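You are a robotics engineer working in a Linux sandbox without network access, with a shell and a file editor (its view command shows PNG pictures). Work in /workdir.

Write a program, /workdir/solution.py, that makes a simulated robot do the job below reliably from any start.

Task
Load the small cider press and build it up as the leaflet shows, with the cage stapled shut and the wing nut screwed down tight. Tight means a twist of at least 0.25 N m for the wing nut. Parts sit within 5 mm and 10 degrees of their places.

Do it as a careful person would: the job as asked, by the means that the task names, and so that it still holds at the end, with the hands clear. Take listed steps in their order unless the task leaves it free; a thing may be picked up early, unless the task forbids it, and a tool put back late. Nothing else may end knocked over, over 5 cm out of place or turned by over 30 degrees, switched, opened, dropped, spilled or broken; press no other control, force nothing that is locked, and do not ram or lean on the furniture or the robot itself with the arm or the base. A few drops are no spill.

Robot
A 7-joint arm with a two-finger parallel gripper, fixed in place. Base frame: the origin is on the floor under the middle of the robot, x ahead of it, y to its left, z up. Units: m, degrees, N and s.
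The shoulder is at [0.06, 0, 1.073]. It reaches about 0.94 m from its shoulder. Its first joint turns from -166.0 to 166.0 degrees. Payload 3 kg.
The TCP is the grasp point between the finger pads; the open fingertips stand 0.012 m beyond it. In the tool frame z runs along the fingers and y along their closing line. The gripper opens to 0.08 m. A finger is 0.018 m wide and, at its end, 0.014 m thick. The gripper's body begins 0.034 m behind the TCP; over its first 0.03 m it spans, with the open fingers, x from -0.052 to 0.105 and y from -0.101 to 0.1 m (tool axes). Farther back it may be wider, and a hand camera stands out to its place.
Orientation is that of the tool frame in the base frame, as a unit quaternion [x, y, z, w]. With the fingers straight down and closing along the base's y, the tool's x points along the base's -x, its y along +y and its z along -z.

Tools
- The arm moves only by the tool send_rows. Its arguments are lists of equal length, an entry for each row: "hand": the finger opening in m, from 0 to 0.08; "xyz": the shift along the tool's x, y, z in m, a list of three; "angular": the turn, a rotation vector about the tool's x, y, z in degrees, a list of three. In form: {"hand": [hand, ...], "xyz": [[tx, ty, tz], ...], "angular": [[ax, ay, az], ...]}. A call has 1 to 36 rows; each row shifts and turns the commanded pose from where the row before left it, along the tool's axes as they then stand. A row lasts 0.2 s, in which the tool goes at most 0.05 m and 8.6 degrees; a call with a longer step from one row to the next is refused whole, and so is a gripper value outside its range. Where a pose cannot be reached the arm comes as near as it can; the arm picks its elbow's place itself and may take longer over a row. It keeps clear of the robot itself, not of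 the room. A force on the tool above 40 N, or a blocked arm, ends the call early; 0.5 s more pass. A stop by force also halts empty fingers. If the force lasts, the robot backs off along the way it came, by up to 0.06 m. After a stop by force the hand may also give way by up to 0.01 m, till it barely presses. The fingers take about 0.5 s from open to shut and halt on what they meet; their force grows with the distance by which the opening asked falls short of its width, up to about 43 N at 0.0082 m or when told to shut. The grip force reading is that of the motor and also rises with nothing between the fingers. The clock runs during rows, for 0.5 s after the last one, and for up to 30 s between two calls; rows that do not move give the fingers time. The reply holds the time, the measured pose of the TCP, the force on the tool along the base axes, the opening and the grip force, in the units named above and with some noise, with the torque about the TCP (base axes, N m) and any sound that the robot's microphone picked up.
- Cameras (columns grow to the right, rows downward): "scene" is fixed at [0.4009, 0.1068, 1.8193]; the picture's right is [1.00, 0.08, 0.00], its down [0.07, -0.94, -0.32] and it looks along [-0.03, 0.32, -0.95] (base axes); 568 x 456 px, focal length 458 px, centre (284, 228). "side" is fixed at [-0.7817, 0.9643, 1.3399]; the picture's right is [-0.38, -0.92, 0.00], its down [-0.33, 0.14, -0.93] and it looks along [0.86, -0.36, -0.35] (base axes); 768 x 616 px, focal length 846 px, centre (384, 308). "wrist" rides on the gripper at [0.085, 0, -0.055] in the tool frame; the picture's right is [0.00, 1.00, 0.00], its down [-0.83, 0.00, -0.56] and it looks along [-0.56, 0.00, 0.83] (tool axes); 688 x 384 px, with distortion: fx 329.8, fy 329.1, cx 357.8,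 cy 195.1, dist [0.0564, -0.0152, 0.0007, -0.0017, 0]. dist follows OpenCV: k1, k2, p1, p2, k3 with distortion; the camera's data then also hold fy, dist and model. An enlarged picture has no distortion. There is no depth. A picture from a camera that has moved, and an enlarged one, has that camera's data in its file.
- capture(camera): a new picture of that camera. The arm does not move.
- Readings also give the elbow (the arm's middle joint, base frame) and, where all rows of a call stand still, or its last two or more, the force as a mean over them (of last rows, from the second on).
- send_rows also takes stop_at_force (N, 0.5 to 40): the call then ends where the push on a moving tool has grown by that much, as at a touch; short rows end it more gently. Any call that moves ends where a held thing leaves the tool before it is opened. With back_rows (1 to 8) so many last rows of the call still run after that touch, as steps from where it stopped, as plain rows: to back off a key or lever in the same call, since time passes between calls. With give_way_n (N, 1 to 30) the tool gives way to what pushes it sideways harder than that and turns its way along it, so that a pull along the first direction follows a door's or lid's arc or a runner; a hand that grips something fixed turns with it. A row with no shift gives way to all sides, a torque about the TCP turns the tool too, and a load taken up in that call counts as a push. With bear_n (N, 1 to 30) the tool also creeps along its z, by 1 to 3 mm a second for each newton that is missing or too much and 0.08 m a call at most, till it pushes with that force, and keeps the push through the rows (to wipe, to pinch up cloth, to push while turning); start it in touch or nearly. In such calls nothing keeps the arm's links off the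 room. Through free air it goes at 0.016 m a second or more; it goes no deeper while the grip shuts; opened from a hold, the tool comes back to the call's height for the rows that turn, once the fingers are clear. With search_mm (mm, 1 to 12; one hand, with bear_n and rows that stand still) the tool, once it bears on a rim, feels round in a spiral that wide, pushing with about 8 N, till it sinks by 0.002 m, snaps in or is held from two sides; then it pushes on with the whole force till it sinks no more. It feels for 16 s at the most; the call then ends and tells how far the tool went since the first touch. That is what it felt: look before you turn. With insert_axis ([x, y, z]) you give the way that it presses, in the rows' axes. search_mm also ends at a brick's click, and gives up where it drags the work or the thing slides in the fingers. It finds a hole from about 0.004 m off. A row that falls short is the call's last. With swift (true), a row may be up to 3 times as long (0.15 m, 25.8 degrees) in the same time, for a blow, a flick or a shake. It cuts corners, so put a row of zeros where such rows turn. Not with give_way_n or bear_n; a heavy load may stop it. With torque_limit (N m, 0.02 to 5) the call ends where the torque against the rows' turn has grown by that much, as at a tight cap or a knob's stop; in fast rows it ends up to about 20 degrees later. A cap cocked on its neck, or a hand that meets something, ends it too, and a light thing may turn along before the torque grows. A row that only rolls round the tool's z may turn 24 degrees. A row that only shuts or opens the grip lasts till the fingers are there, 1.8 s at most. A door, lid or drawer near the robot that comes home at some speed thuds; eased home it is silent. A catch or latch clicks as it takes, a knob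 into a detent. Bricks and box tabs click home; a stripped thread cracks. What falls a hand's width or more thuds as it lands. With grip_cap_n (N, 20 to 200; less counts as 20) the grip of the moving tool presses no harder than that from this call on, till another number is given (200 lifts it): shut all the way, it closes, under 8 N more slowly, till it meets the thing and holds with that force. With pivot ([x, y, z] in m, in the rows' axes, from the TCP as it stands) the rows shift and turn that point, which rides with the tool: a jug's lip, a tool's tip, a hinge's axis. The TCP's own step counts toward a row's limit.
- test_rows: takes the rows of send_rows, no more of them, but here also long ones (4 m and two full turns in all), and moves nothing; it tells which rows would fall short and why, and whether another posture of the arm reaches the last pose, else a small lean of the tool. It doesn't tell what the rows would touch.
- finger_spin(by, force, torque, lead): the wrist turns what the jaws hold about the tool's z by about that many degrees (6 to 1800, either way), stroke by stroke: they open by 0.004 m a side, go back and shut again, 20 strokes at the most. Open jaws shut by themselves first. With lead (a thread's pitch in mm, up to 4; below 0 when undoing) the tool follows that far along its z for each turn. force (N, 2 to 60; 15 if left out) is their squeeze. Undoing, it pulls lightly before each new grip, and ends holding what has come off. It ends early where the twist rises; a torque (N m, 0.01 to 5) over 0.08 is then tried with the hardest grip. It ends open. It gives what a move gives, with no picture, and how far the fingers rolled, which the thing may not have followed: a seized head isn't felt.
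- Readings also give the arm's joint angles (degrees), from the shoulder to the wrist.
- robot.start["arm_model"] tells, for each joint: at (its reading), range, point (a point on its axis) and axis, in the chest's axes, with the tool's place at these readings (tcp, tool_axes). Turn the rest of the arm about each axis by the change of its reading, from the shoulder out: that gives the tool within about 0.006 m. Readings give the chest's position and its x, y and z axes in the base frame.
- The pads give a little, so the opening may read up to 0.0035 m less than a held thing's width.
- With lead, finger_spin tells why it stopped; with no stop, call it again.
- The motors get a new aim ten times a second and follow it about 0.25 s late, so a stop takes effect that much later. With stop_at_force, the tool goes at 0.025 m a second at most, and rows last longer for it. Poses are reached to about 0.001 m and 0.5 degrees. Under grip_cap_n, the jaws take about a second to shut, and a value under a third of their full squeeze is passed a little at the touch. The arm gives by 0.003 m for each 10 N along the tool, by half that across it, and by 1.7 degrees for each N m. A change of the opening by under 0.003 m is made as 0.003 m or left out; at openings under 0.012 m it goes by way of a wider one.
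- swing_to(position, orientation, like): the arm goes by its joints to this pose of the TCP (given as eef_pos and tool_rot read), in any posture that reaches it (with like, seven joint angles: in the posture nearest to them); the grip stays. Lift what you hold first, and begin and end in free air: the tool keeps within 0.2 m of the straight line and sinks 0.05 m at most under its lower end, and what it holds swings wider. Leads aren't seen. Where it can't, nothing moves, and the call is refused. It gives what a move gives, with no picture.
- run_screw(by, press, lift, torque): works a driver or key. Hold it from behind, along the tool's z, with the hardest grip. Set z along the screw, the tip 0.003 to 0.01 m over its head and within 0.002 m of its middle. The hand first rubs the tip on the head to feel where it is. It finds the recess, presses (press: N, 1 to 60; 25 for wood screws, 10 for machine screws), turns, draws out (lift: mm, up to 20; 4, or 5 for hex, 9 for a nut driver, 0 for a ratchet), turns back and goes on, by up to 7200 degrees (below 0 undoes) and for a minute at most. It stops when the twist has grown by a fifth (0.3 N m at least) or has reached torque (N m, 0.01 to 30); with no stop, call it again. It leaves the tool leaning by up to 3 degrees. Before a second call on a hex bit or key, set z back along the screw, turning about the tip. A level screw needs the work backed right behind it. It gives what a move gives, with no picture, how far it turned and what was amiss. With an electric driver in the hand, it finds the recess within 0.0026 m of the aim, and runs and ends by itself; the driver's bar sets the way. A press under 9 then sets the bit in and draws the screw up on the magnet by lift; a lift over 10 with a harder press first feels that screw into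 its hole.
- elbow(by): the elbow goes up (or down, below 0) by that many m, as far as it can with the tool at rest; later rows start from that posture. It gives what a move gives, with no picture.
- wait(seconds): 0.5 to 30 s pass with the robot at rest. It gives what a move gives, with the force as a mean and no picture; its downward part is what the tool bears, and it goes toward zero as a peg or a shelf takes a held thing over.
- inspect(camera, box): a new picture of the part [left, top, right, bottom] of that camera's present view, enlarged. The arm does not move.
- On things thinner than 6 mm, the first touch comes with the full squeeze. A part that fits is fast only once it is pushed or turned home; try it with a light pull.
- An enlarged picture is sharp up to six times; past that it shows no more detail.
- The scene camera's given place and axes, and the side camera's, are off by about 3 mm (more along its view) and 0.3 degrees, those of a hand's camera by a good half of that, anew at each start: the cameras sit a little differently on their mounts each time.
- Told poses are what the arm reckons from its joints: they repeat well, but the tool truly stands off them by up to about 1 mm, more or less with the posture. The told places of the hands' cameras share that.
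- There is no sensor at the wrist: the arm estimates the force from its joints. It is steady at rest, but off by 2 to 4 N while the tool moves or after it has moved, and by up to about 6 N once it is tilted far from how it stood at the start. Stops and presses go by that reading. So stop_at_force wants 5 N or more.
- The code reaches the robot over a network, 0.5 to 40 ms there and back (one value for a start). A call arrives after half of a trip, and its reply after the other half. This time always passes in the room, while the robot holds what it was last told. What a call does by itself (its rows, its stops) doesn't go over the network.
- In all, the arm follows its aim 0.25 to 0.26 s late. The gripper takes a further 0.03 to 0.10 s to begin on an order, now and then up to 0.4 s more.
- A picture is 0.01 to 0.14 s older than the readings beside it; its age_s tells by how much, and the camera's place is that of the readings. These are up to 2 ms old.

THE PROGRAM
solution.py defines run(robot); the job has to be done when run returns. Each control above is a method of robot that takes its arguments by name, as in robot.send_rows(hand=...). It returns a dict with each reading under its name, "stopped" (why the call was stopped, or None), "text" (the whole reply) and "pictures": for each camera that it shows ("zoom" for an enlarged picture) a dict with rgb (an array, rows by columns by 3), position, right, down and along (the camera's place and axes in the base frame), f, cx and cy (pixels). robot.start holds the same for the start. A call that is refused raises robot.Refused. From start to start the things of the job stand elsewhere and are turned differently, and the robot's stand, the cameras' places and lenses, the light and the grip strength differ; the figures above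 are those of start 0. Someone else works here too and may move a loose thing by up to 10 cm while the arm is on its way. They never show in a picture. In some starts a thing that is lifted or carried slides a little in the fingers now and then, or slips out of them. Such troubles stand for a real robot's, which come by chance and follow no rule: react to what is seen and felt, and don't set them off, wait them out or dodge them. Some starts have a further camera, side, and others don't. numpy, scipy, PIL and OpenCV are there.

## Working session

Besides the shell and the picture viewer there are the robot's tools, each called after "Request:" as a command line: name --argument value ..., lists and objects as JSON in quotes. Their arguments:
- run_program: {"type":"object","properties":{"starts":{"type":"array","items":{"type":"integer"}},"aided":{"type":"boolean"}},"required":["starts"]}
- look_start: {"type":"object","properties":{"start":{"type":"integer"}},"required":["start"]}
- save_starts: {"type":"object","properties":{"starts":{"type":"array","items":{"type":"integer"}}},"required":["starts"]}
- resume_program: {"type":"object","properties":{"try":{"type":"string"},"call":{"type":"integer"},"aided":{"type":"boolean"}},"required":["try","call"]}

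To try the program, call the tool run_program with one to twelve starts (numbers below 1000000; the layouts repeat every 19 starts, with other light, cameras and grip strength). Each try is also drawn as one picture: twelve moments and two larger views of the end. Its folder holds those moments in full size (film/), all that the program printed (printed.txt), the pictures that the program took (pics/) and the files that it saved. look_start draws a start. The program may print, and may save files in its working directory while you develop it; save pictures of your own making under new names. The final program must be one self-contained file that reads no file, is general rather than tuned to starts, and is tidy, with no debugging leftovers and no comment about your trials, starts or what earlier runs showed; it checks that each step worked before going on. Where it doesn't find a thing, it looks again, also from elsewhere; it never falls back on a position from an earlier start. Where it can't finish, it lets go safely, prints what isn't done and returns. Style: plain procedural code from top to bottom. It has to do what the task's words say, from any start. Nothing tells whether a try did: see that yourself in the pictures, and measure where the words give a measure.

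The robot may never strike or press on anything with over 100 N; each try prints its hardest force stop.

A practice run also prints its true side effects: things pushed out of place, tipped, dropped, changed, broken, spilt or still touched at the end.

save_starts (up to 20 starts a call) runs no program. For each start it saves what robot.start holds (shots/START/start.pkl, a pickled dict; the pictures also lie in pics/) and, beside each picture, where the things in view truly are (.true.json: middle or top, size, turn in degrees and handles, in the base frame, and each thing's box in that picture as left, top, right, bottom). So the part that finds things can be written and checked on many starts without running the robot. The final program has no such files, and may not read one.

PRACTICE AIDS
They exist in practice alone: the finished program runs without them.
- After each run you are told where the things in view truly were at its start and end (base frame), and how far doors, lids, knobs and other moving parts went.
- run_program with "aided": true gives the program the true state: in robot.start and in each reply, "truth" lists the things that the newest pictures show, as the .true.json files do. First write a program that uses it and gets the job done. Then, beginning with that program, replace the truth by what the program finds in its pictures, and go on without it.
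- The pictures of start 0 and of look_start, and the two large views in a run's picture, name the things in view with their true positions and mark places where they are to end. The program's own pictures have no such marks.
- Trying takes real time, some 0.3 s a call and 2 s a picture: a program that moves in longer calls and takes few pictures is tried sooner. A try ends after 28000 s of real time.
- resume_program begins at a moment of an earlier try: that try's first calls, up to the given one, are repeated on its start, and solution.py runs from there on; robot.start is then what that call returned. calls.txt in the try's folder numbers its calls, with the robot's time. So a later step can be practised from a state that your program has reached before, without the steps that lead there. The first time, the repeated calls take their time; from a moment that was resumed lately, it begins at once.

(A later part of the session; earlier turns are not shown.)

```bash
cd /workdir && cat src/a_head.py src/b_shapes.py src/c_arm.py
```

```text
"""Load a small cider press and build it up as its leaflet shows.

Every thing is modelled as a few convex solids. Their edges are fitted to the
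pictures to find the parts, on the bench, in the hand and in the press, and the
same solids give the clearances from which grasps and ways are chosen.
Shapes are written in mm; everything else is in m, N and degrees.
"""
from itertools import product

import cv2
import numpy as np
from numpy.linalg import inv as inverse
from scipy.sparse.csgraph import dijkstra
from scipy.spatial import ConvexHull
from scipy.spatial.transform import Rotation

MM = 0.001
BENCH = 0.74


# ---------------------------------------------------------------- poses

def shift(x=0.0, y=0.0, z=0.0):
    pose = np.eye(4)
    pose[:3, 3] = x, y, z
    return pose


def turn(x=0.0, y=0.0, z=0.0):
    """The pose of a rotation vector in degrees."""
    pose = np.eye(4)
    pose[:3, :3] = cv2.Rodrigues(np.radians([x, y, z]))[0]
    return pose


def raised(pose, height):
    return shift(z=height) @ pose


def apply(pose, points):
    return np.asarray(points) @ pose[:3, :3].T + pose[:3, 3]


def rotation_of(pose):
    return Rotation.from_matrix(pose[:3, :3]).as_rotvec(degrees=True)


def yaw_of(pose):
    return np.degrees(np.arctan2(pose[1, 0], pose[0, 0]))


def tilt_of(pose):
    return np.degrees(np.arccos(np.clip(pose[2, 2], -1, 1)))


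def wrap(angle):
    return (angle + 180) % 360 - 180


def apart(a, b):
    """Distance and angle between two poses."""
    return np.linalg.norm(a[:3, 3] - b[:3, 3]), np.linalg.norm(rotation_of(inverse(a) @ b))


def between(a, b, share):
    out = a @ turn(*(share * rotation_of(inverse(a) @ b)))
    out[:3, 3] = a[:3, 3] + share * (b[:3, 3] - a[:3, 3])
    return out


def unit(vectors):
    return vectors / (np.linalg.norm(vectors, axis=-1, keepdims=True) + 1e-12)


# ---------------------------------------------------------------- shapes

def circle(radius, x=0, y=0, corners=32):
    angles = np.arange(corners) * 2 * np.pi / corners
    return np.c_[x + radius * np.cos(angles), y + radius * np.sin(angles)]


def rectangle(x0, x1, y0, y1):
    return np.array([[x0, y0], [x1, y0], [x1, y1], [x0, y1]], float)


def half_moon(radius, flat):
    first = np.arcsin(flat / radius)
    angles = np.linspace(first, np.pi - first, 17)
    return radius * np.c_[np.cos(angles), np.sin(angles)]


def spun(outline, angle):
    return outline @ turn(z=angle)[:2, :2].T


def level(outline, z):
    return np.c_[outline, np.full(len(outline), z)]


def prism(outline, z0, z1):
    return np.vstack([level(outline, z0), level(outline, z1)])


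def box(x0, x1, y0, y1, z0, z1):
    return prism(rectangle(x0, x1, y0, y1), z0, z1)


def loop(outline, z):
    """A closed line drawn on a level face."""
    return level(np.vstack([outline, outline[:1]]), z)


def make_shape(solids, lines=(), hoops=(), plain=(), step=1.5, crease=35):
    """Face planes and edge samples of the convex hulls of some point sets.

    An edge between faces that meet at less than the crease angle shows only
    as an outline. Lines are edges drawn on faces that look up, and hoops are
    edges drawn on faces that look away from the z axis. Plain solids show no edges.
    """
    edges, planes = [], []
    solids, shown = [*solids, *plain], len(solids)
    for number, points in enumerate(solids):
        hull = ConvexHull(points * MM)
        normals = hull.equations[:, :3]
        planes.append(np.unique(hull.equations.round(6), axis=0))
        for i, (corners, neighbours) in enumerate(zip(hull.simplices, hull.neighbors)):
            for k, j in enumerate(neighbours):
                bend = normals[i] @ normals[j]
                if i < j and bend < 0.99995 and number < shown:
                    a, b = hull.points[np.delete(corners, k)]
                    edges.append((a, b, normals[i], normals[j], bend < np.cos(np.radians(crease))))
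    up = np.array([0.0, 0.0, 1.0])
    for line in lines:
        edges += [(a * MM, b * MM, up, -up, True) for a, b in zip(line[:-1], line[1:])]
    for line in hoops:
        edges += [(a * MM, b * MM, *[unit((a + b) * [1, 1, 0])] * 2, True) for a, b in zip(line[:-1], line[1:])]
    a, b, left, right, sharp = map(np.array, zip(*edges))
    counts = np.maximum(1, np.round(np.linalg.norm(b - a, axis=1) / (step * MM))).astype(int)
    edge = np.repeat(np.arange(len(edges)), counts)
    share = np.concatenate([(np.arange(n) + 0.5) / n for n in counts])
    points = a[edge] + share[:, None] * (b - a)[edge]
    corners = np.vstack(solids) * MM
    cells = np.unique((points / (3 * MM)).round(), axis=0, return_index=True)[1]
    low, high = corners.min(0), corners.max(0)
    return dict(points=points, along=unit(b - a)[edge], left=left[edge], right=right[edge], sharp=sharp[edge],
                solids=[s * MM for s in solids], corners=corners, probes=np.vstack([corners, points[cells]]),
                planes=np.vstack(planes), first=np.cumsum([0] + [len(p) for p in planes[:-1]]),
                low=low, high=high, middle=(low + high) / 2, radius=np.linalg.norm(high - low) / 2)


def rounded(x0, x1, y0, y1, z0, z1, r):
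    """A box with its edges rounded off."""
    sets = [(r, r, 0), (r, 0, r), (0, r, r), (r, 0.3 * r, 0.3 * r), (0.3 * r, r, 0.3 * r), (0.3 * r, 0.3 * r, r)]
    return np.vstack([box(x0 + a, x1 - a, y0 + b, y1 - b, z0 + c, z1 - c) for a, b, c in sets])


def bundle_layer(inset, z):
    tips = np.array([[50.5 - inset, 8.9 + inset], [47 - inset, 8 + inset]])
    return level(np.vstack([half_moon(54 - inset, 12.5 + inset / 2), tips, tips * [-1, 1]]), z)


FLOOR, SPINDLE_TOP = 44, 201
SLAT_ANGLES = 19.2 * np.arange(-4, 5)
EYE_X, EYE_Y, EYE_TOP = 76, 10, 85
LEG_LENGTH = 21
UPRIGHT = (0, 0, -1)

SHAPES = {
    'press': make_shape(
        [np.vstack([prism(circle(6.1, corners=24), 48, SPINDLE_TOP - 4), level(circle(4.1, corners=24), SPINDLE_TOP)])],
        [loop(circle(radius, corners=48), 53) for radius in (86, 81.85)]
        + [loop(spun(rectangle(*r), a), 48) for r in ((8, 52.1, -6.5, 6.5), (52.1, 72.1, -2.5, 2.5)) for a in (0, 180)],
        plain=[prism(circle(85.9, corners=48), 36, 48), box(-12, 12, -106, -80, 36, 53)]
        + [prism(spun(rectangle(81, 84.3, -17, 17), a), 48, 52.9) for a in np.arange(0, 360, 22.5)]
        + [np.vstack([level(spun(rectangle(66, 96, -10, 10), a), 0), level(spun(rectangle(66, 78, -10, 10), a), 36)]) for a in (-30, 90, 210)]),
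    'leaflet': make_shape([np.array([[x, y, z] for x in (-209, 209) for y, z in ((0, 0), (0, 4), (135, 270), (190, 0))], float)],
                          step=4),
    'bundle': make_shape(
        [np.vstack([bundle_layer(*layer) for layer in ((5, 0), (1.5, 1.5), (0, 5), (0, 57), (1.5, 60.5), (5, 62))])],
        [level(np.array([[x, 12], [x, 47]]), 62) for x in (-18, 18)], crease=60),
    'cage': make_shape(
        [prism(spun(np.array([[-8.9, 57], [8.9, 57], [9.7, 64.3], [-9.7, 64.3]]), a), 0, 92) for a in SLAT_ANGLES]
        + [prism(circle(7.2, x, EYE_Y, 20), 72.3, EYE_TOP) for x in (-EYE_X, EYE_X)],
        [loop(circle(3.6, x, EYE_Y, 16), EYE_TOP) for x in (-EYE_X, EYE_X)],
        [level(half_moon(65.5, 5), z) for z in (11.5, 24.5, 72.5)]),
    'staple': make_shape(
        [rounded(-5, 5, -14, 14, 0, 24, 2.5)]
        + [np.vstack([prism(circle(2.4, 0, y, 12), 4 - LEG_LENGTH, 0), level(circle(0.7, 0, y, 12), -LEG_LENGTH)])
           for y in (-EYE_Y, EYE_Y)], step=0.8, crease=60),
    'holder': make_shape([box(-22, 22, -55, 55, 0, 26)]),
    'board': make_shape(
        [prism(half_moon(55, 7), 0, 12), box(-39, 39, 18, 32, 12, 32)]
        + [box(x0, x1, 18, 32, 32, 36.5) for x0, x1 in ((-39, -30.3), (-8, 8), (30.3, 39))]),
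    'block': make_shape([box(-9, 9, -48, 48, 0, 20)]),
    'plate': make_shape([prism(circle(28), 0, 8), prism(circle(14), 8, 21)], [loop(circle(6.7), 21)], step=1),
    'nut': make_shape([prism(circle(13), 0, 20), rounded(11, 29, -4, 4, 7.5, 30, 3), rounded(-29, -11, -4, 4, 7.5, 30, 3)],
                      [loop(circle(6.3), 20)], step=1, crease=60),
}

# The gripper in the tool frame: body, the box and the camera on it, and the last link. A finger is given at no opening.
HAND = make_shape([
    np.vstack([box(-15.5, 15.5, -92, 92, -35, -34), box(-18, 18, -101, 101, -102, -42), prism(circle(32, corners=12), -110, -92)]),
    box(-52, -29, -16, 16, -81, -44),
    np.array([[x, y, z] for x, z in ((95, -48), (109, -67), (89, -84), (74, -65)) for y in (-14, 14)], float),
    np.array([[x, y, z] for x, z in ((30, -92), (32, -101), (82, -79), (78, -69)) for y in (-6, 6)], float),
    prism(circle(45, corners=12), -220, -110), prism(spun(rectangle(0, 94, -30, 30), -45), -148, -110)], step=3)
FINGER = make_shape([
    np.vstack([box(-9, 9, 0, 14.5, -5.5, 9.7), box(-6.7, 6.7, 0, 14.5, 0, 12)]),
    np.vstack([box(-9, 9, 7, 14.5, -6, -5.5), box(-10.3, 10.3, 10, 25.5, -34, -22)])])


def fingers(tool, opening):
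    return [(FINGER, tool @ turn(z=angle) @ shift(y=opening / 2)) for angle in (0, 180)]


def gripper(tool, opening):
    return [(HAND, tool)] + fingers(tool, opening)


def body(thing):
    return SHAPES[thing['kind']], thing['pose']


def middle_of(thing):
    return apply(thing['pose'], SHAPES[thing['kind']]['middle'])


def resting(kind, down):
    """The pose of a part that lies on the level 0, with its middle over the origin and a direction of its frame pointing down."""
    down, shape = unit(np.add(down, [1e-6, 0, 0])), SHAPES[kind]
    pose = turn(*unit(np.cross(down, [0, 0, -1])) * np.degrees(np.arccos(-down[2])))
    return shift(*-apply(pose, shape['middle'])[:2], -apply(pose, shape['corners'])[:, 2].min()) @ pose


def down_of(thing):
    return -thing['pose'][2, :3]


def fallen(thing):
    return bool(tilt_of(thing['pose']) > 30)


def gap_to_points(shape, points, most):
    """Distance of the nearest point from a shape, in the shape's frame; never more than most."""
    near = points[((points > shape['low'] - most) & (points < shape['high'] + most)).all(1)]
    if not len(near):
        return most
    heights = near @ shape['planes'][:, :3].T + shape['planes'][:, 3]
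    return min(most, np.maximum.reduceat(heights, shape['first'], axis=1).min())


def clearance(movers, obstacles, most=0.02):
    """The least gap between two lists of (shape, pose); below 0 where they overlap."""
    for shape, pose in movers:
        centre = apply(pose, shape['middle'])
        for other, other_pose in obstacles:
            reach = max(most, 0.001)
            if np.linalg.norm(centre - apply(other_pose, other['middle'])) < shape['radius'] + other['radius'] + reach:
                relative = inverse(other_pose) @ pose
                most = min(most, gap_to_points(other, apply(relative, shape['probes']), reach),
                           gap_to_points(shape, apply(inverse(relative), other['probes']), reach))
    return most


def lowest(bodies):
    """Height of the lowest corner above the bench."""
    return min(apply(pose, shape['corners'])[:, 2].min() for shape, pose in bodies) - BENCH


# ---------------------------------------------------------------- the arm

REACH = 0.7145  # from the shoulder to the wrist joint, with the elbow still a little bent
# The forearm as balls: how far back from the wrist joint, how far along that joint's axis, and the radius.
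FOREARM = np.array([[0, 0, 66], [0, 75, 60], [70, 80, 50], [135, 65, 50], [190, 15, 64], [270, 0, 62]]) * MM


def read_arm(w, reply):
    """Take the readings of a reply into the world's state."""
    tool = shift(*reply['eef_pos'])
    tool[:3, :3] = Rotation.from_quat(reply['tool_rot']).as_matrix()
    w.update(tool=tool, joints=np.array(reply['joint angles'], float), width=reply['grip_width'],
             force=np.array(reply.get('mean force', reply['force']), float), moment=np.array(reply['moment'], float),
             stopped=reply['stopped'], said=reply['text'])


def arm_chain(start):
    """Joint axes and tool pose in the base frame, at the readings of the start."""
    model = start['arm_model']
    chest = shift(*start['chest position'])
    chest[:3, :3] = np.array(start['chest axes']).T
    tool = shift(*model['tcp'])
    tool[:3, :3] = Rotation.from_matrix(np.array(model['tool_axes']).T).as_matrix()
    return dict(at=np.array(model['at']), limits=np.array(model['range']), points=apply(chest, model['point']),
                axes=unit(np.array(model['axis']) @ chest[:3, :3].T), tool=chest @ tool)


def forward(chain, joints):
    """Tool pose, and the point and axis of each joint, at these joint angles."""
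    rotation, offset = np.eye(3), np.zeros(3)
    points, axes = np.empty((7, 3)), np.empty((7, 3))
    for i, angle in enumerate(np.radians(joints - chain['at'])):
        points[i], axes[i] = rotation @ chain['points'][i] + offset, rotation @ chain['axes'][i]
        rotation = rotation @ cv2.Rodrigues(chain['axes'][i] * angle)[0]
        offset = points[i] - rotation @ chain['points'][i]
    moved = shift(*offset)
    moved[:3, :3] = rotation
    return moved @ chain['tool'], points, axes


def solve_joints(chain, pose, joints, swivel=0.8):
    """Joint angles near the given ones that reach a pose with some room to spare, or None."""
    if wrist_distance(chain, pose) > REACH + 0.002:
        return None
    low, high = chain['limits'].T + np.array([[6], [-6]])
    low[3] = 33
    joints, ease = np.clip(joints, low, high), np.array([1, 1, swivel, 1, 1, 1, 1])
    for _ in range(40):
        now, points, axes = forward(chain, joints)
        twist = cv2.Rodrigues(pose[:3, :3] @ now[:3, :3].T)[0].ravel()
        error = np.r_[pose[:3, 3] - now[:3, 3], 0.3 * twist]
        if np.linalg.norm(error) < 0.0005:
            return joints
        jacobian = np.vstack([np.cross(axes, now[:3, 3] - points).T, 0.3 * axes.T]) * ease
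        step = jacobian.T @ np.linalg.solve(jacobian @ jacobian.T + 2e-5 * np.eye(6), error) * ease
        joints = np.clip(joints + np.degrees(step) / max(1, np.abs(step).max() / 0.35), low, high)
    return None


def wrist_distance(chain, pose):
    """The least distance from the shoulder to the wrist joint with the tool at a pose."""
    behind = inverse(pose)[:3] @ np.r_[chain['points'][0], 1] - [0, 0, -0.207]
    return np.hypot(np.hypot(behind[0], behind[1]) - 0.088, behind[2])


def bearing(chain, point):
    """Direction and level distance of a point from the shoulder."""
    x, y = (point - chain['points'][0])[:2]
    return np.degrees(np.arctan2(y, x)), np.hypot(x, y)


def elbow_aside(chain, joints):
    """How far the elbow stands from the upright plane through the shoulder and the wrist."""
    points = forward(chain, joints)[1]
    return abs((points[3] - points[0]) @ turn(z=bearing(chain, points[4])[0])[:3, 1])


def twist_and_lean(pose):
    """Split a tool's orientation into a yaw and a lean from straight down."""
    axis = np.cross([0, 0, -1], pose[:3, 2])
    lean = unit(axis) * np.degrees(np.arccos(np.clip(-pose[2, 2], -1, 1)))
    yaw = yaw_of(turn(*-lean) @ pose)
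    return yaw, turn(z=-yaw)[:3, :3] @ lean


def tool_pose(point, yaw, lean=0.0):
    """The tool at a point, its x towards yaw; a lean above 0 lifts the camera's side."""
    return shift(*point) @ turn(z=yaw) @ turn(x=180) @ turn(y=lean)


def posture(chain, pose):
    """The usual posture for a pose, elbow up, or None where it is out of reach."""
    azimuth = bearing(chain, apply(pose, [0, 0, -0.207]))[0]
    roll = wrap(225 + azimuth - twist_and_lean(pose)[0]) - 45
    for seed in [roll] + ([roll - 360 * np.sign(roll + 45)] if abs(roll + 45) > 150 else []):
        joints = solve_joints(chain, pose, np.array([azimuth, 35, 0, 90, 0, 55, seed]), swivel=0.2)
        if joints is not None and elbow_aside(chain, joints) < 0.08:
            return joints
    return None


def arm_clearance(chain, joints, obstacles, most):
    """The least gap between the forearm and wrist, taken as balls, and the obstacles or the bench."""
    _, points, axes = forward(chain, joints)
    balls = np.vstack([points[4] + FOREARM[:, :2] @ [-axes[4], axes[5]], points[6] - np.outer([0.09, 0.145], axes[6])])
    radii = np.r_[FOREARM[:, 2], 0.052, 0.054]
    for shape, pose in obstacles:
        local = apply(inverse(pose), balls)
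        for ball, radius in zip(local, radii):
            if np.linalg.norm(ball - shape['middle']) < shape['radius'] + radius + most:
                nearest = np.linalg.norm(ball - shape['probes'], axis=1).min()
                if shape['radius'] > 0.2:
                    nearest = min(nearest, gap_to_points(shape, ball[None], 0.1))
                most = min(most, nearest - radius)
    return min(most, (balls[:, 2] - radii).min() - BENCH)


def send(w, poses, opening=None, **options):
    """Send one row for each pose. Returns False if the call was stopped."""
    if opening is not None:
        w['opening'] = float(np.clip(opening, 0, 0.08))
    for first in range(0, len(poses), 36):
        rows = poses[first:first + 36]
        steps = [inverse(a) @ b for a, b in zip([w['aim']] + rows, rows)]
        read_arm(w, w['robot'].send_rows(hand=[w['opening']] * len(steps), xyz=[s[:3, 3].tolist() for s in steps],
                                         angular=[rotation_of(s).tolist() for s in steps], **options))
        distance, angle = apart(rows[-1], w['tool'])
        if w['stopped'] or distance > 0.012 or angle > 4:
            w['aim'] = w['tool']
            return False
        w['aim'] = rows[-1]
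        if 'leant on' in w['said']:
            w['stopped'] = 'the arm touched something'
            return False
    return True


def move(w, poses, step=0.04, opening=None, **options):
    """Go through the poses in rows of at most this length (one, or one for each pose). Returns False if stopped on the way."""
    poses = [w['aim']] + list(poses)
    distances, angles = np.transpose(list(map(apart, poses, poses[1:])))
    lengths = np.maximum(distances / step, angles / np.minimum(8, 1 + 250 * step))
    rows, done = [], 0
    for i in range(1, len(poses)):
        bends = i == len(poses) - 1 or unit(poses[i][:3, 3] - poses[i - 1][:3, 3]) @ unit(poses[i + 1][:3, 3] - poses[i][:3, 3]) < 0.95
        if bends:
            marks = np.r_[0, np.cumsum(lengths[done:i])] + 1e-9 * np.arange(i - done + 1)
            count = max(1, int(np.ceil(marks[-1] - 1e-6)))
            for place in np.interp(np.arange(1, count + 1) * marks[-1] / count, marks, np.arange(done, i + 1)):
                k = min(int(place), i - 1)
                rows.append(between(poses[k], poses[k + 1], place - k))
            done = i
    return send(w, rows, opening, **options)


def settle(w):
    """In free air, take up what is left between the pose aimed at and the one reached."""
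    goal = w['aim']
    for _ in range(2):
        distance, angle = apart(goal, w['tool'])
        if distance < 0.0006 and angle < 0.45:
            break
        w['aim'] = between(goal, w['tool'], 0.8)
        if not send(w, [goal, goal], stop_at_force=8):
            break


def set_fingers(w, opening, **options):
    send(w, [w['aim']], opening, **options)


def obstacles_of(w, without=()):
    return [body(t) for t in w['things'] if t is not w['held'] and not any(t is other for other in without)]


def carried(w, tool):
    """The gripper and what it holds, with the tool at a pose."""
    bodies = gripper(tool, max(w['width'], w['opening']))
    if w['held']:
        bodies.append((SHAPES[w['held']['kind']], tool @ w['held']['in_hand']))
    return bodies


# ---------------------------------------------------------------- finding a way

PER_DEGREE = 0.004  # a state is the tool's point, yaw and lean, the angles counted as this many m a degree


def state_of(chain, pose, joints):
    """The state of a pose. Its yaw is not wrapped, so that it tells how the last joint stands."""
    yaw, lean = twist_and_lean(pose)
    near = 180 + bearing(chain, pose[:3, 3])[0] - joints[6]
    return np.r_[pose[:3, 3], np.r_[near + wrap(yaw - near), lean[:2]] * PER_DEGREE]


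def pose_of(state):
    return shift(*state[:3]) @ turn(z=state[3] / PER_DEGREE) @ turn(*state[4:] / PER_DEGREE) @ turn(x=180)


def room_at(w, pose, obstacles):
    bodies = carried(w, pose)
    return min(clearance(bodies, obstacles), lowest(bodies), bearing(w['chain'], pose[:3, 3])[1] - 0.3)


def joints_at(w, state, obstacles, joints=None):
    """Joint angles that reach a state with the arm clear, or None."""
    chain, azimuth = w['chain'], bearing(w['chain'], state[:3])[0]
    if joints is None:
        joints = np.array([azimuth, 35, 0, 90, 0, 55, 180 + azimuth - state[3] / PER_DEGREE])
    joints = solve_joints(chain, pose_of(state), joints, swivel=0.4)
    return joints if joints is not None and arm_clearance(chain, joints, obstacles, 0.005) >= 0.004 else None


def leg_between(w, a, b, obstacles, needed):
    """The (pose, room) pairs along a straight line between two (state, joints), or else the state at which it is blocked."""
    (start, joints), (end, last_joints) = a, b
    length, done, states, rooms = np.linalg.norm(end - start), 0.0, [], [0.008]
    while done < length:
        done = min(length, done + max(0.008, 1.6 * rooms[-1]))
        states.append(start + (end - start) * done / length)
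        rooms.append(room_at(w, pose_of(states[-1]), obstacles))
        if rooms[-1] < needed(states[-1]):
            return None, states[-1]
    for state in states:
        joints = joints_at(w, state, obstacles, joints)
        if joints is None:
            return None, state
    if abs(joints[6] - last_joints[6]) > 90:
        return None, (start + end) / 2
    return list(zip(map(pose_of, states), rooms[1:])), None


def passing(points, point):
    """For each two points, how near the line between them comes to a third."""
    lines, offsets = points - points[:, None], (point - points)[:, None]
    shares = np.clip((lines * offsets).sum(2) / ((lines ** 2).sum(2) + 1e-12), 0, 1)
    return np.linalg.norm(offsets - shares[..., None] * lines, axis=2)


def states_round_press(w, start, end):
    """States for carrying a part low: on rings round the press, and just outside it before the end."""
    press = w['press']['pose']
    middle = apply(pose_of(end) @ w['held']['in_hand'], SHAPES[w['held']['kind']]['middle'])
    first, last = bearing_from(press, start), bearing_from(press, middle)
    states = [end + np.r_[distance * turn(z=last)[:2, 0], 0.004, 0, 0, 0] for distance in (0.05, 0.1, 0.15)]
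    for sweep in {wrap(last - first), (last - first) % 360, -((first - last) % 360)}:
        shares = np.linspace(0, 1, int(abs(sweep) / 45) + 2) if abs(sweep) < 250 else []
        for share, radius, z in product(shares, (0.14, 0.21), end[2] + np.array([0.005, 0.06])):
            states.append(np.r_[press[:2, 3] + radius * turn(z=first + share * sweep)[:2, 0], z, (start + share * (end - start))[3:]])
    return states


def via_states(w, nodes, attempt, keep_low):
    """States that a way may pass: at first in rows above the straight line, then scattered about those known to be free."""
    chain, start, end = w['chain'], nodes[0][0], nodes[1][0]
    low, high = sorted((start[2], end[2]))
    if attempt == 0:
        heights = np.unique(np.r_[np.arange(high, low - 0.001, -0.035), np.arange(high, high + (0.11 if keep_low else 0.2), 0.035)])
        shares = np.linspace(0, 1, int(np.clip(np.linalg.norm(end - start) / 0.13, 2, 7)) + 1)
        states = [(start + share * (end - start)) * [1, 1, 0, 1, 1, 1] + [0, 0, z, 0, 0, 0] for share in shares for z in heights]
        states = np.array(states + (states_round_press(w, start, end) if keep_low else []))
        pulls = np.zeros(len(states))
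    else:
        chance = np.random.default_rng(attempt)
        states = np.array([nodes[i][0] for i in chance.integers(len(nodes), size=50)])
        states += chance.normal([0, 0, 0.015, 0, 0, 0], [0.025, 0.025, 0.025, 0.06, 0.01, 0.03], states.shape)
        pulls = chance.uniform(0, 0.06, len(states))
    for state, pull in zip(states, pulls):
        azimuth, radius = bearing(chain, state[:3])
        wanted = max(radius - pull, min(0.42, bearing(chain, start[:3])[1], bearing(chain, end[:3])[1]))
        state[:2] += (wanted - radius) * turn(z=azimuth)[:2, 0]
    return states


def find_way(w, goal, goal_joints, keep_low=False):
    """A short and low way to the goal, as (pose, room) pairs, or None.

    The best way through a net of states is tried leg by leg, and those near a
    block are shunned. Above its ends a way may be as narrow as it is there.
    """
    chain, obstacles = w['chain'], obstacles_of(w)
    nodes = [(state_of(chain, pose, joints), joints) for pose, joints in ((w['aim'], w['joints']), (goal, goal_joints))]
    columns = [[room_at(w, raised(pose, height), obstacles) for height in np.arange(0, 0.1, 0.015)] for pose in (w['aim'], goal)]
    ends = [(state, min(rooms[0], max(min(rooms), 0.003)) - 0.0015) for (state, _), rooms in zip(nodes, columns)]
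    legs = {}

    def needed(state):
        return min(0.016, *(room + 0.25 * np.linalg.norm(np.delete(state - end, 2)) for end, room in ends))

    for attempt in range(2 if keep_low else 7):
        for state in via_states(w, nodes, attempt, keep_low):
            joints = joints_at(w, state, obstacles) if room_at(w, pose_of(state), obstacles) >= needed(state) else None
            if joints is not None:
                nodes.append((state, joints))
        states = np.array([state for state, _ in nodes])
        lengths, heights = np.linalg.norm(states - states[:, None], axis=2), (states[:, 2] + states[:, 2:3]) / 2 - states[:, 2].min()
        plain = 0.02 + lengths * (1 + (15 if keep_low else 4) * heights * bool(w['held']) + (1 + attempt) * lengths)
        if keep_low:
            radii = np.linalg.norm(states[:, :2] - w['press']['pose'][:2, 3], axis=1).clip(0, 0.1)
            plain += 10 * (passing(states[:, :2], w['press']['pose'][:2, 3]) < 0.8 * np.minimum(radii, radii[:, None]))
        costs = plain + 0.1 * sum(passing(states, block) < 0.025 for _, block in legs.values() if block is not None)
        for _ in range(80):
            for pair, (_, block) in legs.items():
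                costs[pair] = plain[pair] if block is None else np.inf
            before, route = dijkstra(costs, indices=0, return_predecessors=True)[1], [1]
            if before[1] < 0:
                break
            while route[0]:
                route.insert(0, before[route[0]])
            for pair in zip(route, route[1:]):
                if pair not in legs:
                    legs[pair] = leg_between(w, nodes[pair[0]], nodes[pair[1]], obstacles, needed)
                if legs[pair][1] is not None:
                    costs += 0.1 * (passing(states, legs[pair][1]) < 0.025)
                    break
            else:
                return [step for pair in zip(route, route[1:]) for step in legs[pair][0]]
    return None


def set_elbow(w):
    """Bring the elbow, which drifts as the tool moves, back to its usual place. Small swings keep the tool where it is."""
    chain, aim, first = w['chain'], w['aim'], w['joints']
    usual = posture(chain, aim)
    if usual is None or np.linalg.norm(forward(chain, usual)[1] - forward(chain, first)[1], axis=1)[3:5] @ [0.25, 1] < 0.012:
        return
    for share in np.linspace(0, 1, int(np.abs(usual - first).max() / 12) + 2)[1:]:
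        like = solve_joints(chain, aim, first + share * (usual - first))
        if like is None or np.abs(like - w['joints']).max() > 25 or w['stopped']:
            return
        try:
            read_arm(w, w['robot'].swing_to(position=aim[:3, 3].tolist(), like=like.tolist(),
                                            orientation=Rotation.from_matrix(aim[:3, :3]).as_quat().tolist()))
        except w['robot'].Refused:
            return
        w['aim'] = w['tool'] if w['stopped'] else aim


def safe_stretch(w, way):
    """How many steps of a way the arm can take before its drifting elbow has to be brought back."""
    chain, joints, obstacles = w['chain'], w['joints'], obstacles_of(w)
    for count, (pose, _) in enumerate(way):
        joints = solve_joints(chain, pose, joints, swivel=0.95)
        if count and (joints is None or elbow_aside(chain, joints) > 0.12):
            return count
        if joints is None:
            return 1
        room = arm_clearance(chain, joints, obstacles, 0.015)
        usual = posture(chain, pose) if room < 0.015 else None
        if usual is not None and arm_clearance(chain, usual, obstacles, 0.02) > room + 0.004:
            return max(1, count)
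    return len(way)


def travel(w, goal):
    """Go to a pose round everything, slowly where there is little room. Returns False if it doesn't get there."""
    goal_joints = posture(w['chain'], goal)
    for _ in range(0 if goal_joints is None else 3):
        way, arrived = (w['held'] and find_way(w, goal, goal_joints, True)) or find_way(w, goal, goal_joints), True
        if way is None:
            return False
        while way and arrived:
            count = safe_stretch(w, way)
            poses, rooms = zip(*way[:count])
            way, arrived = way[count:], move(w, poses, np.clip(2.2 * np.array(rooms), 0.008, 0.028 if w['held'] else 0.045))
            if not w['stopped']:
                set_elbow(w)
            if w['stopped']:
                return False
        if arrived:
            return True
    return False
```

```bash
cd /workdir && cat src/d_vision.py src/e_find.py
```

```text
# ---------------------------------------------------------------- pictures

def camera_pose(picture):
    pose = shift(*picture['position'])
    pose[:3, :3] = Rotation.from_matrix(np.c_[picture['right'], picture['down'], picture['along']]).as_matrix()
    return pose


def make_view(w, camera, picture):
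    """A picture with its camera's pose, put right by what is known of that camera's mount."""
    told = camera_pose(picture)
    view = dict(camera=camera, told=told, pose=told @ w['mount_error'][camera], f=picture['f'],
                centre=np.array([picture['cx'], picture['cy']]), rgb=picture['rgb'], hand=[],
                log=cv2.GaussianBlur(np.log(picture['rgb'].astype(np.float32) + 15), (0, 0), 0.7))
    if camera == 'wrist':
        view['tool'] = told @ inverse(w['mount'])
        view['hand'] = fingers(view['tool'], w['width'])
    return view


def project(view, points):
    local = apply(inverse(view['pose']), points)
    return view['centre'] + view['f'] * local[..., :2] / np.maximum(local[..., 2:], 1e-3)


def on_level(view, pixels, z):
    """Where the rays through some pixels meet the level z."""
    flat = (np.atleast_2d(pixels) - view['centre']) / view['f']
    rays = np.c_[flat, np.ones(len(flat))] @ view['pose'][:3, :3].T
    return view['pose'][:3, 3] + rays * (z - view['pose'][2, 3]) / np.minimum(rays[:, 2:], -1e-3)


def in_picture(view, pixels, border=3):
    return ((pixels > border) & (pixels < np.array(view['rgb'].shape[1::-1]) - border)).all(-1)


def enlarge(w, camera, centre, width):
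    """A new picture of a part of a camera's view, so many pixels wide."""
    size = np.array(w['lens'][camera]['rgb'].shape[1::-1])
    span = size * np.clip(width / size[0], 1 / 6, 1)
    corner = np.clip(centre - span / 2, 0, size - span)
    reply = w['robot'].inspect(camera=camera, box=[int(round(v)) for v in (*corner, *(corner + span))])
    return make_view(w, camera, reply['pictures']['zoom'])


def wrist_view(w, points=None, border=25):
    """A picture from the wrist, enlarged about some points if given."""
    lens = w['lens']['wrist']
    size = np.array(lens['rgb'].shape[1::-1])
    if points is None:
        return enlarge(w, 'wrist', size / 2, size[0])
    whole = dict(pose=w['tool'] @ w['mount'], f=lens['f'], centre=np.array([lens['cx'], lens['cy']]))
    pixels = np.clip(project(whole, points), 0, size)
    low, high = pixels.min(0) - border, pixels.max(0) + border
    return enlarge(w, 'wrist', (low + high) / 2, ((high - low) / size).max() * size[0])


def scene_view(w, points):
    """One sharp picture of the part of the scene camera's view that holds the points, joined from enlarged ones."""
    lens = w['lens']['scene']
    size = np.array(lens['rgb'].shape[1::-1])
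    whole = dict(pose=camera_pose(lens), f=lens['f'], centre=np.array([lens['cx'], lens['cy']]))
    pixels = np.clip(project(whole, points), 0, size)
    low, high = pixels.min(0), pixels.max(0)
    scale = (lens['position'][2] - BENCH) / lens['f'] / MM
    span = size / scale
    centre = (whole['centre'] - low) * scale
    joined = np.zeros((*((high - low) * scale).astype(int)[::-1], 3), np.uint8)
    columns, rows = (np.linspace(a + s / 2, b - s / 2, int(np.ceil((b - a) / (0.96 * s)))) for a, b, s in zip(low, high, span))
    for x in columns:
        for y in rows:
            tile = enlarge(w, 'scene', np.array([x, y]), span[0])
            k = lens['f'] * scale / tile['f']
            warp = np.c_[k * np.eye(2), centre - 0.5 - k * (tile['centre'] - 0.5)]
            cv2.warpAffine(tile['rgb'], warp, joined.shape[1::-1], joined, borderMode=cv2.BORDER_TRANSPARENT)
    return make_view(w, 'scene', dict(lens, rgb=joined, f=lens['f'] * scale, cx=centre[0], cy=centre[1]))


# ---------------------------------------------------------------- fitting shapes to edges

def hidden(points, eye, shape, pose):
    """Which points a shape hides from the eye."""
    back = inverse(pose)
    points, eye = apply(back, points), apply(back, eye)
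    rays = unit(eye - points)
    near = np.linalg.norm(np.cross(shape['middle'] - points, rays), axis=1) < shape['radius']
    out = np.zeros(len(points), bool)
    if near.any():
        slope = rays[near] @ shape['planes'][:, :3].T
        slope[np.abs(slope) < 1e-9] = 1e-9
        meet = -(points[near] @ shape['planes'][:, :3].T + shape['planes'][:, 3] + 1e-4) / slope
        enter = np.maximum.reduceat(np.where(slope < 0, meet, 0), shape['first'], axis=1)
        leave = np.minimum.reduceat(np.where(slope > 0, meet, 9), shape['first'], axis=1)
        out[near] = (np.maximum(enter, 0) < np.minimum(leave, np.linalg.norm(eye - points[near], axis=1)[:, None])).any(1)
    return out


def seen_edges(view, shape, pose, others=(), most=700):
    """The edge samples of a shape that a view shows: points, pixels, normals in the picture, and which lie on an outline."""
    eye = view['pose'][:3, 3]
    rays = unit(apply(inverse(pose), eye) - shape['points'])
    left, right = (shape['left'] * rays).sum(1) > 0, (shape['right'] * rays).sum(1) > 0
    index = np.flatnonzero(((left ^ right) | (shape['sharp'] & left)) & (np.abs((shape['along'] * rays).sum(1)) < 0.9))
    index = index[in_picture(view, project(view, apply(pose, shape['points'][index])))]
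    index = index[::1 + len(index) // most]
    for other, other_pose in [(shape, pose), *others]:
        index = index[~hidden(apply(pose, shape['points'][index]), eye, other, other_pose)]
    points = apply(pose, shape['points'][index])
    pixels = project(view, points)
    along = unit(project(view, points + 1e-4 * shape['along'][index] @ pose[:3, :3].T) - pixels)
    return points, pixels, along[:, ::-1] * [-1, 1], (left ^ right)[index]


def nearest_edges(view, pixels, normals, spread):
    """Along each normal, the offset to the picture's nearest strong edge, and its strength from 0 to 1."""
    offsets = np.arange(-2.5 * spread - 1, 2.5 * spread + 1.01, 0.5)
    profile = 0
    for aside in (-1.5, 0, 1.5):
        places = (pixels + aside * normals[:, ::-1] * [-1, 1] - 0.5)[:, None] + offsets[:, None] * normals[:, None]
        profile = profile + cv2.remap(view['log'], places.astype(np.float32), None, cv2.INTER_LINEAR, borderMode=cv2.BORDER_REPLICATE) / 3
    slope = np.linalg.norm(profile[:, 2:] - profile[:, :-2], axis=2)
    before, here, after = slope[:, :-2], slope[:, 1:-1], slope[:, 2:]
    offsets = offsets[2:-2] + 0.25 * (before - after) / np.minimum(before - 2 * here + after, -1e-6)
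    peaks = here * ((here >= before) & (here > after))
    best = np.arange(len(pixels)), (peaks ** 2 / (peaks ** 2 + 0.15 ** 2) * np.exp(-0.5 * (offsets / spread) ** 2)).argmax(1)
    return offsets[best] * (peaks[best] > 0), peaks[best] ** 2 / (peaks[best] ** 2 + 0.06 ** 2)


def pixels_per_mm(view, point):
    return view['f'] * MM / np.linalg.norm(point - view['pose'][:3, 3])


def edge_terms(view, shape, pose, others, spread):
    """Edge points, the pixels that each goes along its normal per m that it moves, its offset and its weight."""
    points, pixels, normals, _ = seen_edges(view, shape, pose, others)
    if not len(points):
        return points, points, np.zeros(0), np.zeros(0)
    spread = max(1.3, spread * pixels_per_mm(view, points.mean(0)))
    offsets, strength = nearest_edges(view, pixels, normals, spread)
    local = apply(inverse(view['pose']), points)
    slopes = np.c_[normals, -(normals * local[:, :2]).sum(1) / local[:, 2]] * view['f'] / local[:, 2:]
    return points, slopes @ view['pose'][:3, :3].T, offsets, strength / (1 + (2 * offsets / spread) ** 2)


def motion_terms(points, slopes, frame):
    """Pixels per mm of shift and per degree of turn about the axes of a frame."""
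    axes = frame[:3, :3]
    return np.c_[slopes @ axes * MM, np.radians(np.cross(points - frame[:3, 3], slopes) @ axes)]


def nudge(change):
    return shift(*(change[:3] * MM)) @ turn(*change[3:])


ON_BENCH, PERCHED = np.array([[30, 30, 0.01, 0.01, 0.01, 30], [30, 30, 10, 10, 10, 30]])
SPREADS = (3, 2, 1.5, 1, 0.7, 0.5, 0.5)


def fit_motion(view, bodies, frame, freedom, others=(), spreads=SPREADS):
    """The motion that lays some bodies together on to the edges of a picture.

    The freedom tells how far they may shift (mm) and turn (degrees) along the
    axes of the frame, and the spreads how far (mm) edges are sought in each round.
    """
    motion, total, stiffness = np.eye(4), np.zeros(6), 4 / np.asarray(freedom, float) ** 2
    for spread in spreads:
        matrix, vector = np.diag(stiffness), -stiffness * total
        moved = [(shape, motion @ pose) for shape, pose in bodies]
        for i, (shape, pose) in enumerate(moved):
            points, slopes, offsets, weights = edge_terms(view, shape, pose, [*moved[:i], *moved[i + 1:], *others, *view['hand']], spread)
            terms = motion_terms(points, slopes, motion @ frame)
            matrix, vector = matrix + terms.T @ (terms * weights[:, None]), vector + terms.T @ (weights * offsets)
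        change = np.linalg.solve(matrix, vector) * (1.3 if spread > 1 else 1)
        motion, total = motion @ frame @ nudge(change) @ inverse(frame), total + change
    return motion


def fit(view, shape, pose, others=(), freedom=None, spreads=SPREADS):
    """The pose near a given one at which a shape lies on the edges of a picture."""
    if freedom is None:
        freedom = ON_BENCH + np.array([0, 0, 0.2, 2, 2, 0]) * (shape is SHAPES['nut'] and tilt_of(pose) > 20)
    return fit_motion(view, [(shape, pose)], shift(*apply(pose, shape['middle'])), freedom, others, spreads) @ pose


def edge_support(view, shape, pose, others=()):
    """From 0 to 1, how well a picture bears out a shape's outlines at a pose."""
    points, pixels, normals, outline = seen_edges(view, shape, pose, [*others, *view['hand']])
    if not outline.any():
        return 0.0
    tolerance = max(1.3, 0.6 * pixels_per_mm(view, points.mean(0)))
    offsets, strength = nearest_edges(view, pixels[outline], normals[outline], 1.5 * tolerance)
    return float((strength * np.exp(-0.5 * (offsets / tolerance) ** 2)).sum() / max(outline.sum(), 40))


def calibrate(views, press):
    """Fit the error of a camera's mount together with the place of the press. Returns both."""
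    error, total = np.eye(4), np.zeros(12)
    stiffness = 10 / np.array([2, 2, 2, 0.2, 0.2, 0.2, *ON_BENCH]) ** 2
    for spread in (6, 5, 4, 3, 3, 2, 2, 1.5, 1.5, 1, 1, 1, 0.7, 0.7):
        matrix, vector = np.diag(stiffness), -stiffness * total
        for view in views:
            view['pose'] = view['told'] @ error
            points, slopes, offsets, weights = edge_terms(view, SHAPES['press'], press, view['hand'], spread)
            terms = np.c_[-motion_terms(points, slopes, view['pose']), motion_terms(points, slopes, press)]
            matrix, vector = matrix + terms.T @ (terms * weights[:, None]), vector + terms.T @ (weights * offsets)
        change = np.linalg.solve(matrix, vector)
        error, press, total = error @ nudge(change[:6]), press @ nudge(change[6:]), total + change
    return error, press


# ---------------------------------------------------------------- finding things

# Log red/green, log green/blue and log green of each thing against the bench's wood: the mean and the spread.
COLOURS = {
    'press': ((0.75, -0.1, -0.8), (0.25, 0.12, 0.5)), 'plate': ((0.73, -0.12, -0.75), (0.22, 0.1, 0.4)),
    'leaflet': ((-0.19, -0.22, 0.5), (0.07, 0.08, 0.5)), 'nut': ((-0.2, -0.25, -1.1), (0.11, 0.13, 0.5)),
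    'bundle': ((-0.02, 0.25, 0.42), (0.06, 0.07, 0.35)), 'cage': ((0.12, 0.13, -0.2), (0.08, 0.13, 0.5)),
    'block': ((0.21, 0.07, -0.46), (0.08, 0.11, 0.45)), 'board': ((0.065, 0.14, 0.1), (0.06, 0.06, 0.45)),
    'holder': ((0.02, 0.12, 0.37), (0.055, 0.06, 0.3)), 'staple': ((0.05, 0.63, 0.15), (0.11, 0.2, 0.6)),
    'bench': ((0, 0.02, 0), (0.08, 0.08, 0.6)), 'iron': ((-0.2, -0.25, -1.15), (0.15, 0.18, 0.6)),
}
# How a part that has fallen over may lie: the direction of its frame that then points down.
DOWNS = dict(bundle=[(0, -1, 0), (0, 1, 0)], cage=[(0, 1, 0), (0, -1, 0)], staple=[(1, 0, 0), (0, 1, 0)],
             board=[(0, 0, 1), (0, 0.73, 0.68), (0, -0.92, 0.4)], block=[(1, 0, 0), (0, 1, 0)], plate=[(0, 0, 1), (1, 0, 0)],
             nut=[(0.3, 1, 0), (0, 1, 0), (-0.3, 1, 0), (0, 0.67, 0.74), (0, 0, 1)])
ASLANT = [UPRIGHT] + [(x, y, -1) for x, y in circle(0.25, corners=6)]  # how one may stand that has landed on other things
FARTHEST = 1.02  # nothing farther from the robot's middle could be reached
SYMMETRY = dict(plate=10, nut=180, block=180, holder=180, staple=180)


def likeness(view, kind):
    """From 0 to 1, how much each pixel has the colour of a kind of thing."""
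    if 'tones' not in view:
        tones = view['log'] @ np.float32([[1, 0, 0], [-1, 1, 1], [0, -1, 0]])
        some = tones[::4, ::4].reshape(-1, 3)
        wood = some[(some[:, 0] > 0) & (some[:, 0] < 0.4) & (some[:, 1] > 0.12) & (some[:, 1] < 0.45)]
        view['tones'] = tones - np.median(wood if len(wood) > 50 else some, axis=0)
    mean, spread = np.float32(COLOURS[kind])
    return np.exp(-0.5 * (((view['tones'] - mean) / spread) ** 2).sum(2))


def bench_mask(view):
    """The hull of the largest wooden face in a picture."""
    wood = cv2.morphologyEx((likeness(view, 'bench') > 0.3).astype(np.uint8), cv2.MORPH_OPEN, np.ones((7, 7)))
    outlines = cv2.findContours(wood, cv2.RETR_EXTERNAL, cv2.CHAIN_APPROX_SIMPLE)[0]
    if view['camera'] == 'wrist' or not outlines:
        return np.ones_like(wood)
    return cv2.dilate(cv2.fillConvexPoly(wood * 0, cv2.convexHull(max(outlines, key=cv2.contourArea)), 1), np.ones((15, 15)))


def silhouette(view, bodies):
    """The pixels that some bodies cover, as far as they lie ahead of the camera."""
    mask = np.zeros(view['rgb'].shape[:2], np.uint8)
    for points in (apply(pose, solid) for shape, pose in bodies for solid in shape['solids']):
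        depths = (points - view['pose'][:3, 3]) @ view['pose'][:3, 2] - 0.02
        ahead, behind = np.flatnonzero(depths > 0)[:, None], depths <= 0
        cuts = points[ahead] + (points[behind] - points[ahead]) * (depths[ahead] / (depths[ahead] - depths[behind]))[..., None]
        if len(ahead):
            pixels = project(view, np.vstack([points[~behind], *cuts]))
            cv2.fillConvexPoly(mask, cv2.convexHull(np.clip(pixels, -30000, 30000).astype(np.int32)), 1)
    return mask > 0


def sample(image, pixels):
    return cv2.remap(image, (pixels - 0.5).astype(np.float32), None, cv2.INTER_LINEAR)


def edge_field(view):
    """The direction of the edges as a doubled angle, near 1 in length where they are strong."""
    if 'field' not in view:
        slope = (cv2.Sobel(view['log'], -1, 1, 0) + 1j * cv2.Sobel(view['log'], -1, 0, 1)) / 8
        field = (slope ** 2).sum(2) / ((np.abs(slope) ** 2).sum(2) + 0.045 ** 2)
        blur = 1.3 * max(1, pixels_per_mm(view, on_level(view, view['centre'], BENCH + 0.03)[0]))
        view['field'] = cv2.GaussianBlur(np.dstack([field.real, field.imag]).astype(np.float32), (0, 0), blur)
    return view['field']


def grid(reach, step):
    line = np.arange(-reach, reach + step / 2, step)
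    return np.stack([*np.meshgrid(line, line), np.zeros((len(line), len(line)))], axis=2)


def shifts_within(reach, step):
    return grid(reach, step).reshape(-1, 3)


def colour_spots(view, kind, centre, reach, others, count, height):
    """The places at a height above the bench, about a centre, that have most of a thing's colour."""
    shape, step = SHAPES[kind], 4 * MM
    points = grid(reach, step) + [*centre[:2], BENCH + height]
    free, pixels = bench_mask(view) * ~silhouette(view, [*others, *view['hand']]), project(view, points)
    colour, edges = (cv2.GaussianBlur(sample(image * free, pixels), (0, 0), 0.25 * shape['radius'] / step)
                     for image in (likeness(view, kind), np.linalg.norm(edge_field(view), axis=2) ** 2))
    amount = colour * np.sqrt(edges) * (np.linalg.norm(points[..., :2], axis=2) < FARTHEST)
    spots = []
    while len(spots) < count and amount.max() > 0.01:
        spots.append(points.reshape(-1, 3)[amount.argmax()])
        amount[np.linalg.norm(points - spots[-1], axis=2) < 0.7 * shape['radius']] = 0
    return spots


def match_edges(view, shape, poses, shifts, others=(), count=1):
    """Of all the poses with all the shifts, the few that lay most of a shape's edges on the picture's."""
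    found, covered = [], silhouette(view, [*others, *view['hand']]).astype(np.float32)
    for pose in poses:
        points, _, normals, outline = seen_edges(view, shape, pose, most=220)
        if len(points) > 10:
            pixels = project(view, shifts[:, None] + points)
            doubled = np.c_[normals[:, 0] ** 2 - normals[:, 1] ** 2, 2 * normals.prod(1)] * (0.5 + outline[:, None])
            field = sample(edge_field(view), pixels) * (1 - sample(covered, pixels))[..., None]
            marks = np.einsum('spk,pk->s', field, doubled) / (0.5 + outline).sum()
            found.append((marks.max(), shift(*shifts[marks.argmax()]) @ pose))
    return [pose for _, pose in sorted(found, key=lambda f: -f[0])[:count]]


def evidence(view, kind, pose, others=()):
    """From 0 to 1, how well a picture bears out a thing at a pose, by its outlines and its colour."""
    shape = SHAPES[kind]
    pixels, eye = np.argwhere(silhouette(view, [(shape, pose)]).T) + 0.5, view['pose'][:3, 3]
    pixels = pixels[::1 + len(pixels) // 400]
    distance = np.linalg.norm(apply(pose, shape['middle']) - eye) - 0.4 * shape['radius']
    points = eye + distance * unit(on_level(view, pixels, BENCH) - eye)
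    seen = ~np.any([hidden(points, eye, *other) for other in [*others, *view['hand']]] + [np.zeros(len(points))], axis=0)
    if seen.sum() < max(30, 0.3 * len(seen)):
        return 0.0
    colour = sample(likeness(view, kind), pixels[None, seen]).mean() / (0.3 if kind == 'holder' else 0.4)
    mark = edge_support(view, shape, pose, others) * min(1, colour)
    if kind == 'cage':
        eyes = apply(pose, np.vstack([level(circle(5.4, x, EYE_Y, 12), EYE_TOP) for x in (-EYE_X, EYE_X)]) * MM)
        mark *= 0.6 + sample(likeness(view, 'iron'), project(view, eyes)[None]).mean()
    return mark


def has_room(view, shape, pose, others):
    """Whether a thing could be at a pose: it doesn't cut into the others, nor is it one of them over again."""
    middles = [(other, apply(inverse(other_pose) @ pose, shape['middle'])) for other, other_pose in others]
    shared = silhouette(view, [other for other in others if other[0] is shape])[silhouette(view, [(shape, pose)])]
    return clearance([(shape, pose)], others, 0) > -0.006 and shared.sum() < 0.55 * len(shared) and all(
        np.linalg.norm(middle - other['middle']) > 0.012 and gap_to_points(other, middle[None], 0.001) > 0 for other, middle in middles)


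def search(view, kind, centre, reach, others, downs, height=0):
    """Where a thing of a kind most likely lies about a centre, in one of some attitudes: (evidence, pose).

    It is sought on the bench, or perched on other things at about a height above it.
    """
    shape, freedom = SHAPES[kind], PERCHED if height else None
    shifts = shifts_within(0.45 * shape['radius'] + 0.006, 2.5 * MM)
    best = 0.0, None
    for spot in colour_spots(view, kind, centre, reach, others, 2 if height else 5, height + 0.7 * shape['high'][2]):
        for down in downs:
            upright = down[2] < -0.9
            turns = np.arange(0, SYMMETRY.get(kind, 360) if upright or kind == 'block' else 360, np.clip(0.4 / shape['radius'], 6, 10))
            poses = [shift(*spot[:2], BENCH + height) @ turn(z=angle) @ resting(kind, down) for angle in turns]
            poses = [fit(view, shape, pose, others, freedom) for pose in match_edges(view, shape, poses, shifts, others, 3)]
            if kind == 'cage' and upright and poses:
                poses += [fit(view, shape, poses[0] @ turn(z=angle), others, freedom) for angle in SLAT_ANGLES[[2, 3, 5, 6]]]
            poses = [pose for pose in poses if has_room(view, shape, raised(pose, 0.003 * (height > 0)), others)]
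            best = max([best, *[(evidence(view, kind, pose, others) * (1 if upright else 0.95), pose) for pose in poses]], key=lambda f: f[0])
        if best[0] > 0.6:
            break
    return best


def find_parts(view, kinds, centre, reach, others, least, fallen_too):
    """Find things of these kinds. The surest are taken first, so that they don't distract from the rest."""
    found, missing = [], list(kinds)
    for needed in np.arange(0.5, least - 0.01, -0.1):
        for kind in list(missing):
            downs = [UPRIGHT] + DOWNS.get(kind, []) * fallen_too
            mark, pose = search(view, kind, centre, reach, others + [body(thing) for thing in found], downs)
            if mark > needed:
                found.append(dict(kind=kind, pose=pose, fell=fallen_too, doubtful=fallen_too and mark < 0.75))
                missing.remove(kind)
    return found


def find_press(view, chain, centre, reach):
    """The press by its red tray, with its spout on the robot's side; None if the picture doesn't show it."""
    shape = SHAPES['press']
    for spot in colour_spots(view, 'press', centre, reach, [], 1, FLOOR * MM):
        poses = [shift(*spot[:2], BENCH) @ turn(z=angle) for angle in bearing(chain, spot)[0] - 90 + np.arange(-88, 89, 4)]
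        pose = match_edges(view, shape, poses, shifts_within(0.02, 2.5 * MM))[0]
        pose = fit(view, shape, pose)
        if evidence(view, 'press', pose) > 0.2:
            return pose
    return None


def find_edge(view, press):
    """How far before the press the bench ends."""
    distances = np.arange(0.12, 0.45, 0.002)
    points = np.array([[[x, -y, 0] for x in np.linspace(-0.4, 0.4, 80)] for y in distances])
    wood = np.median(sample(likeness(view, 'bench'), project(view, apply(press, points))), axis=1)
    return distances[np.cumsum(wood - wood[:20].mean() / 2).argmax()]


def find_leaflet(view, press):
    """The leaflet that stands behind the press: (evidence, pose)."""
    shape, paper = SHAPES['leaflet'], cv2.GaussianBlur(likeness(view, 'leaflet'), (0, 0), 2)
    along, up = np.linspace(-0.2, 0.2, 30), np.linspace(0.05, 0.6, 8)
    inside = np.vstack([level(np.c_[along, 0 * along + 0.006], 0.012), *[np.outer(up, [0, 0.135, 0.27]) + [x, 0, 0] for x in (-0.203, 0.203)]])
    outside = np.vstack([level(np.c_[along, 0 * along - 0.008], 0), *[np.outer(up, [0, 0.135, 0.27]) + [x, 0, 0] for x in (-0.219, 0.219)]])
    shifts = grid(0.3, 5 * MM)[40:100].reshape(-1, 3) @ press[:3, :3].T
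    found = []
    for angle in range(-30, 31, 2):
        pose = press @ shift(y=0.2) @ turn(z=angle)
        marks = sum(sign * sample(paper, project(view, shifts[:, None] + apply(pose, points))).mean(1)
                    for sign, points in ((1, inside), (-1, outside)))
        found.append((marks.max(), shift(*shifts[marks.argmax()]) @ pose))
    mark, pose = max(found, key=lambda f: f[0])
    return mark, fit(view, shape, pose, spreads=(4, 3, 2))
```

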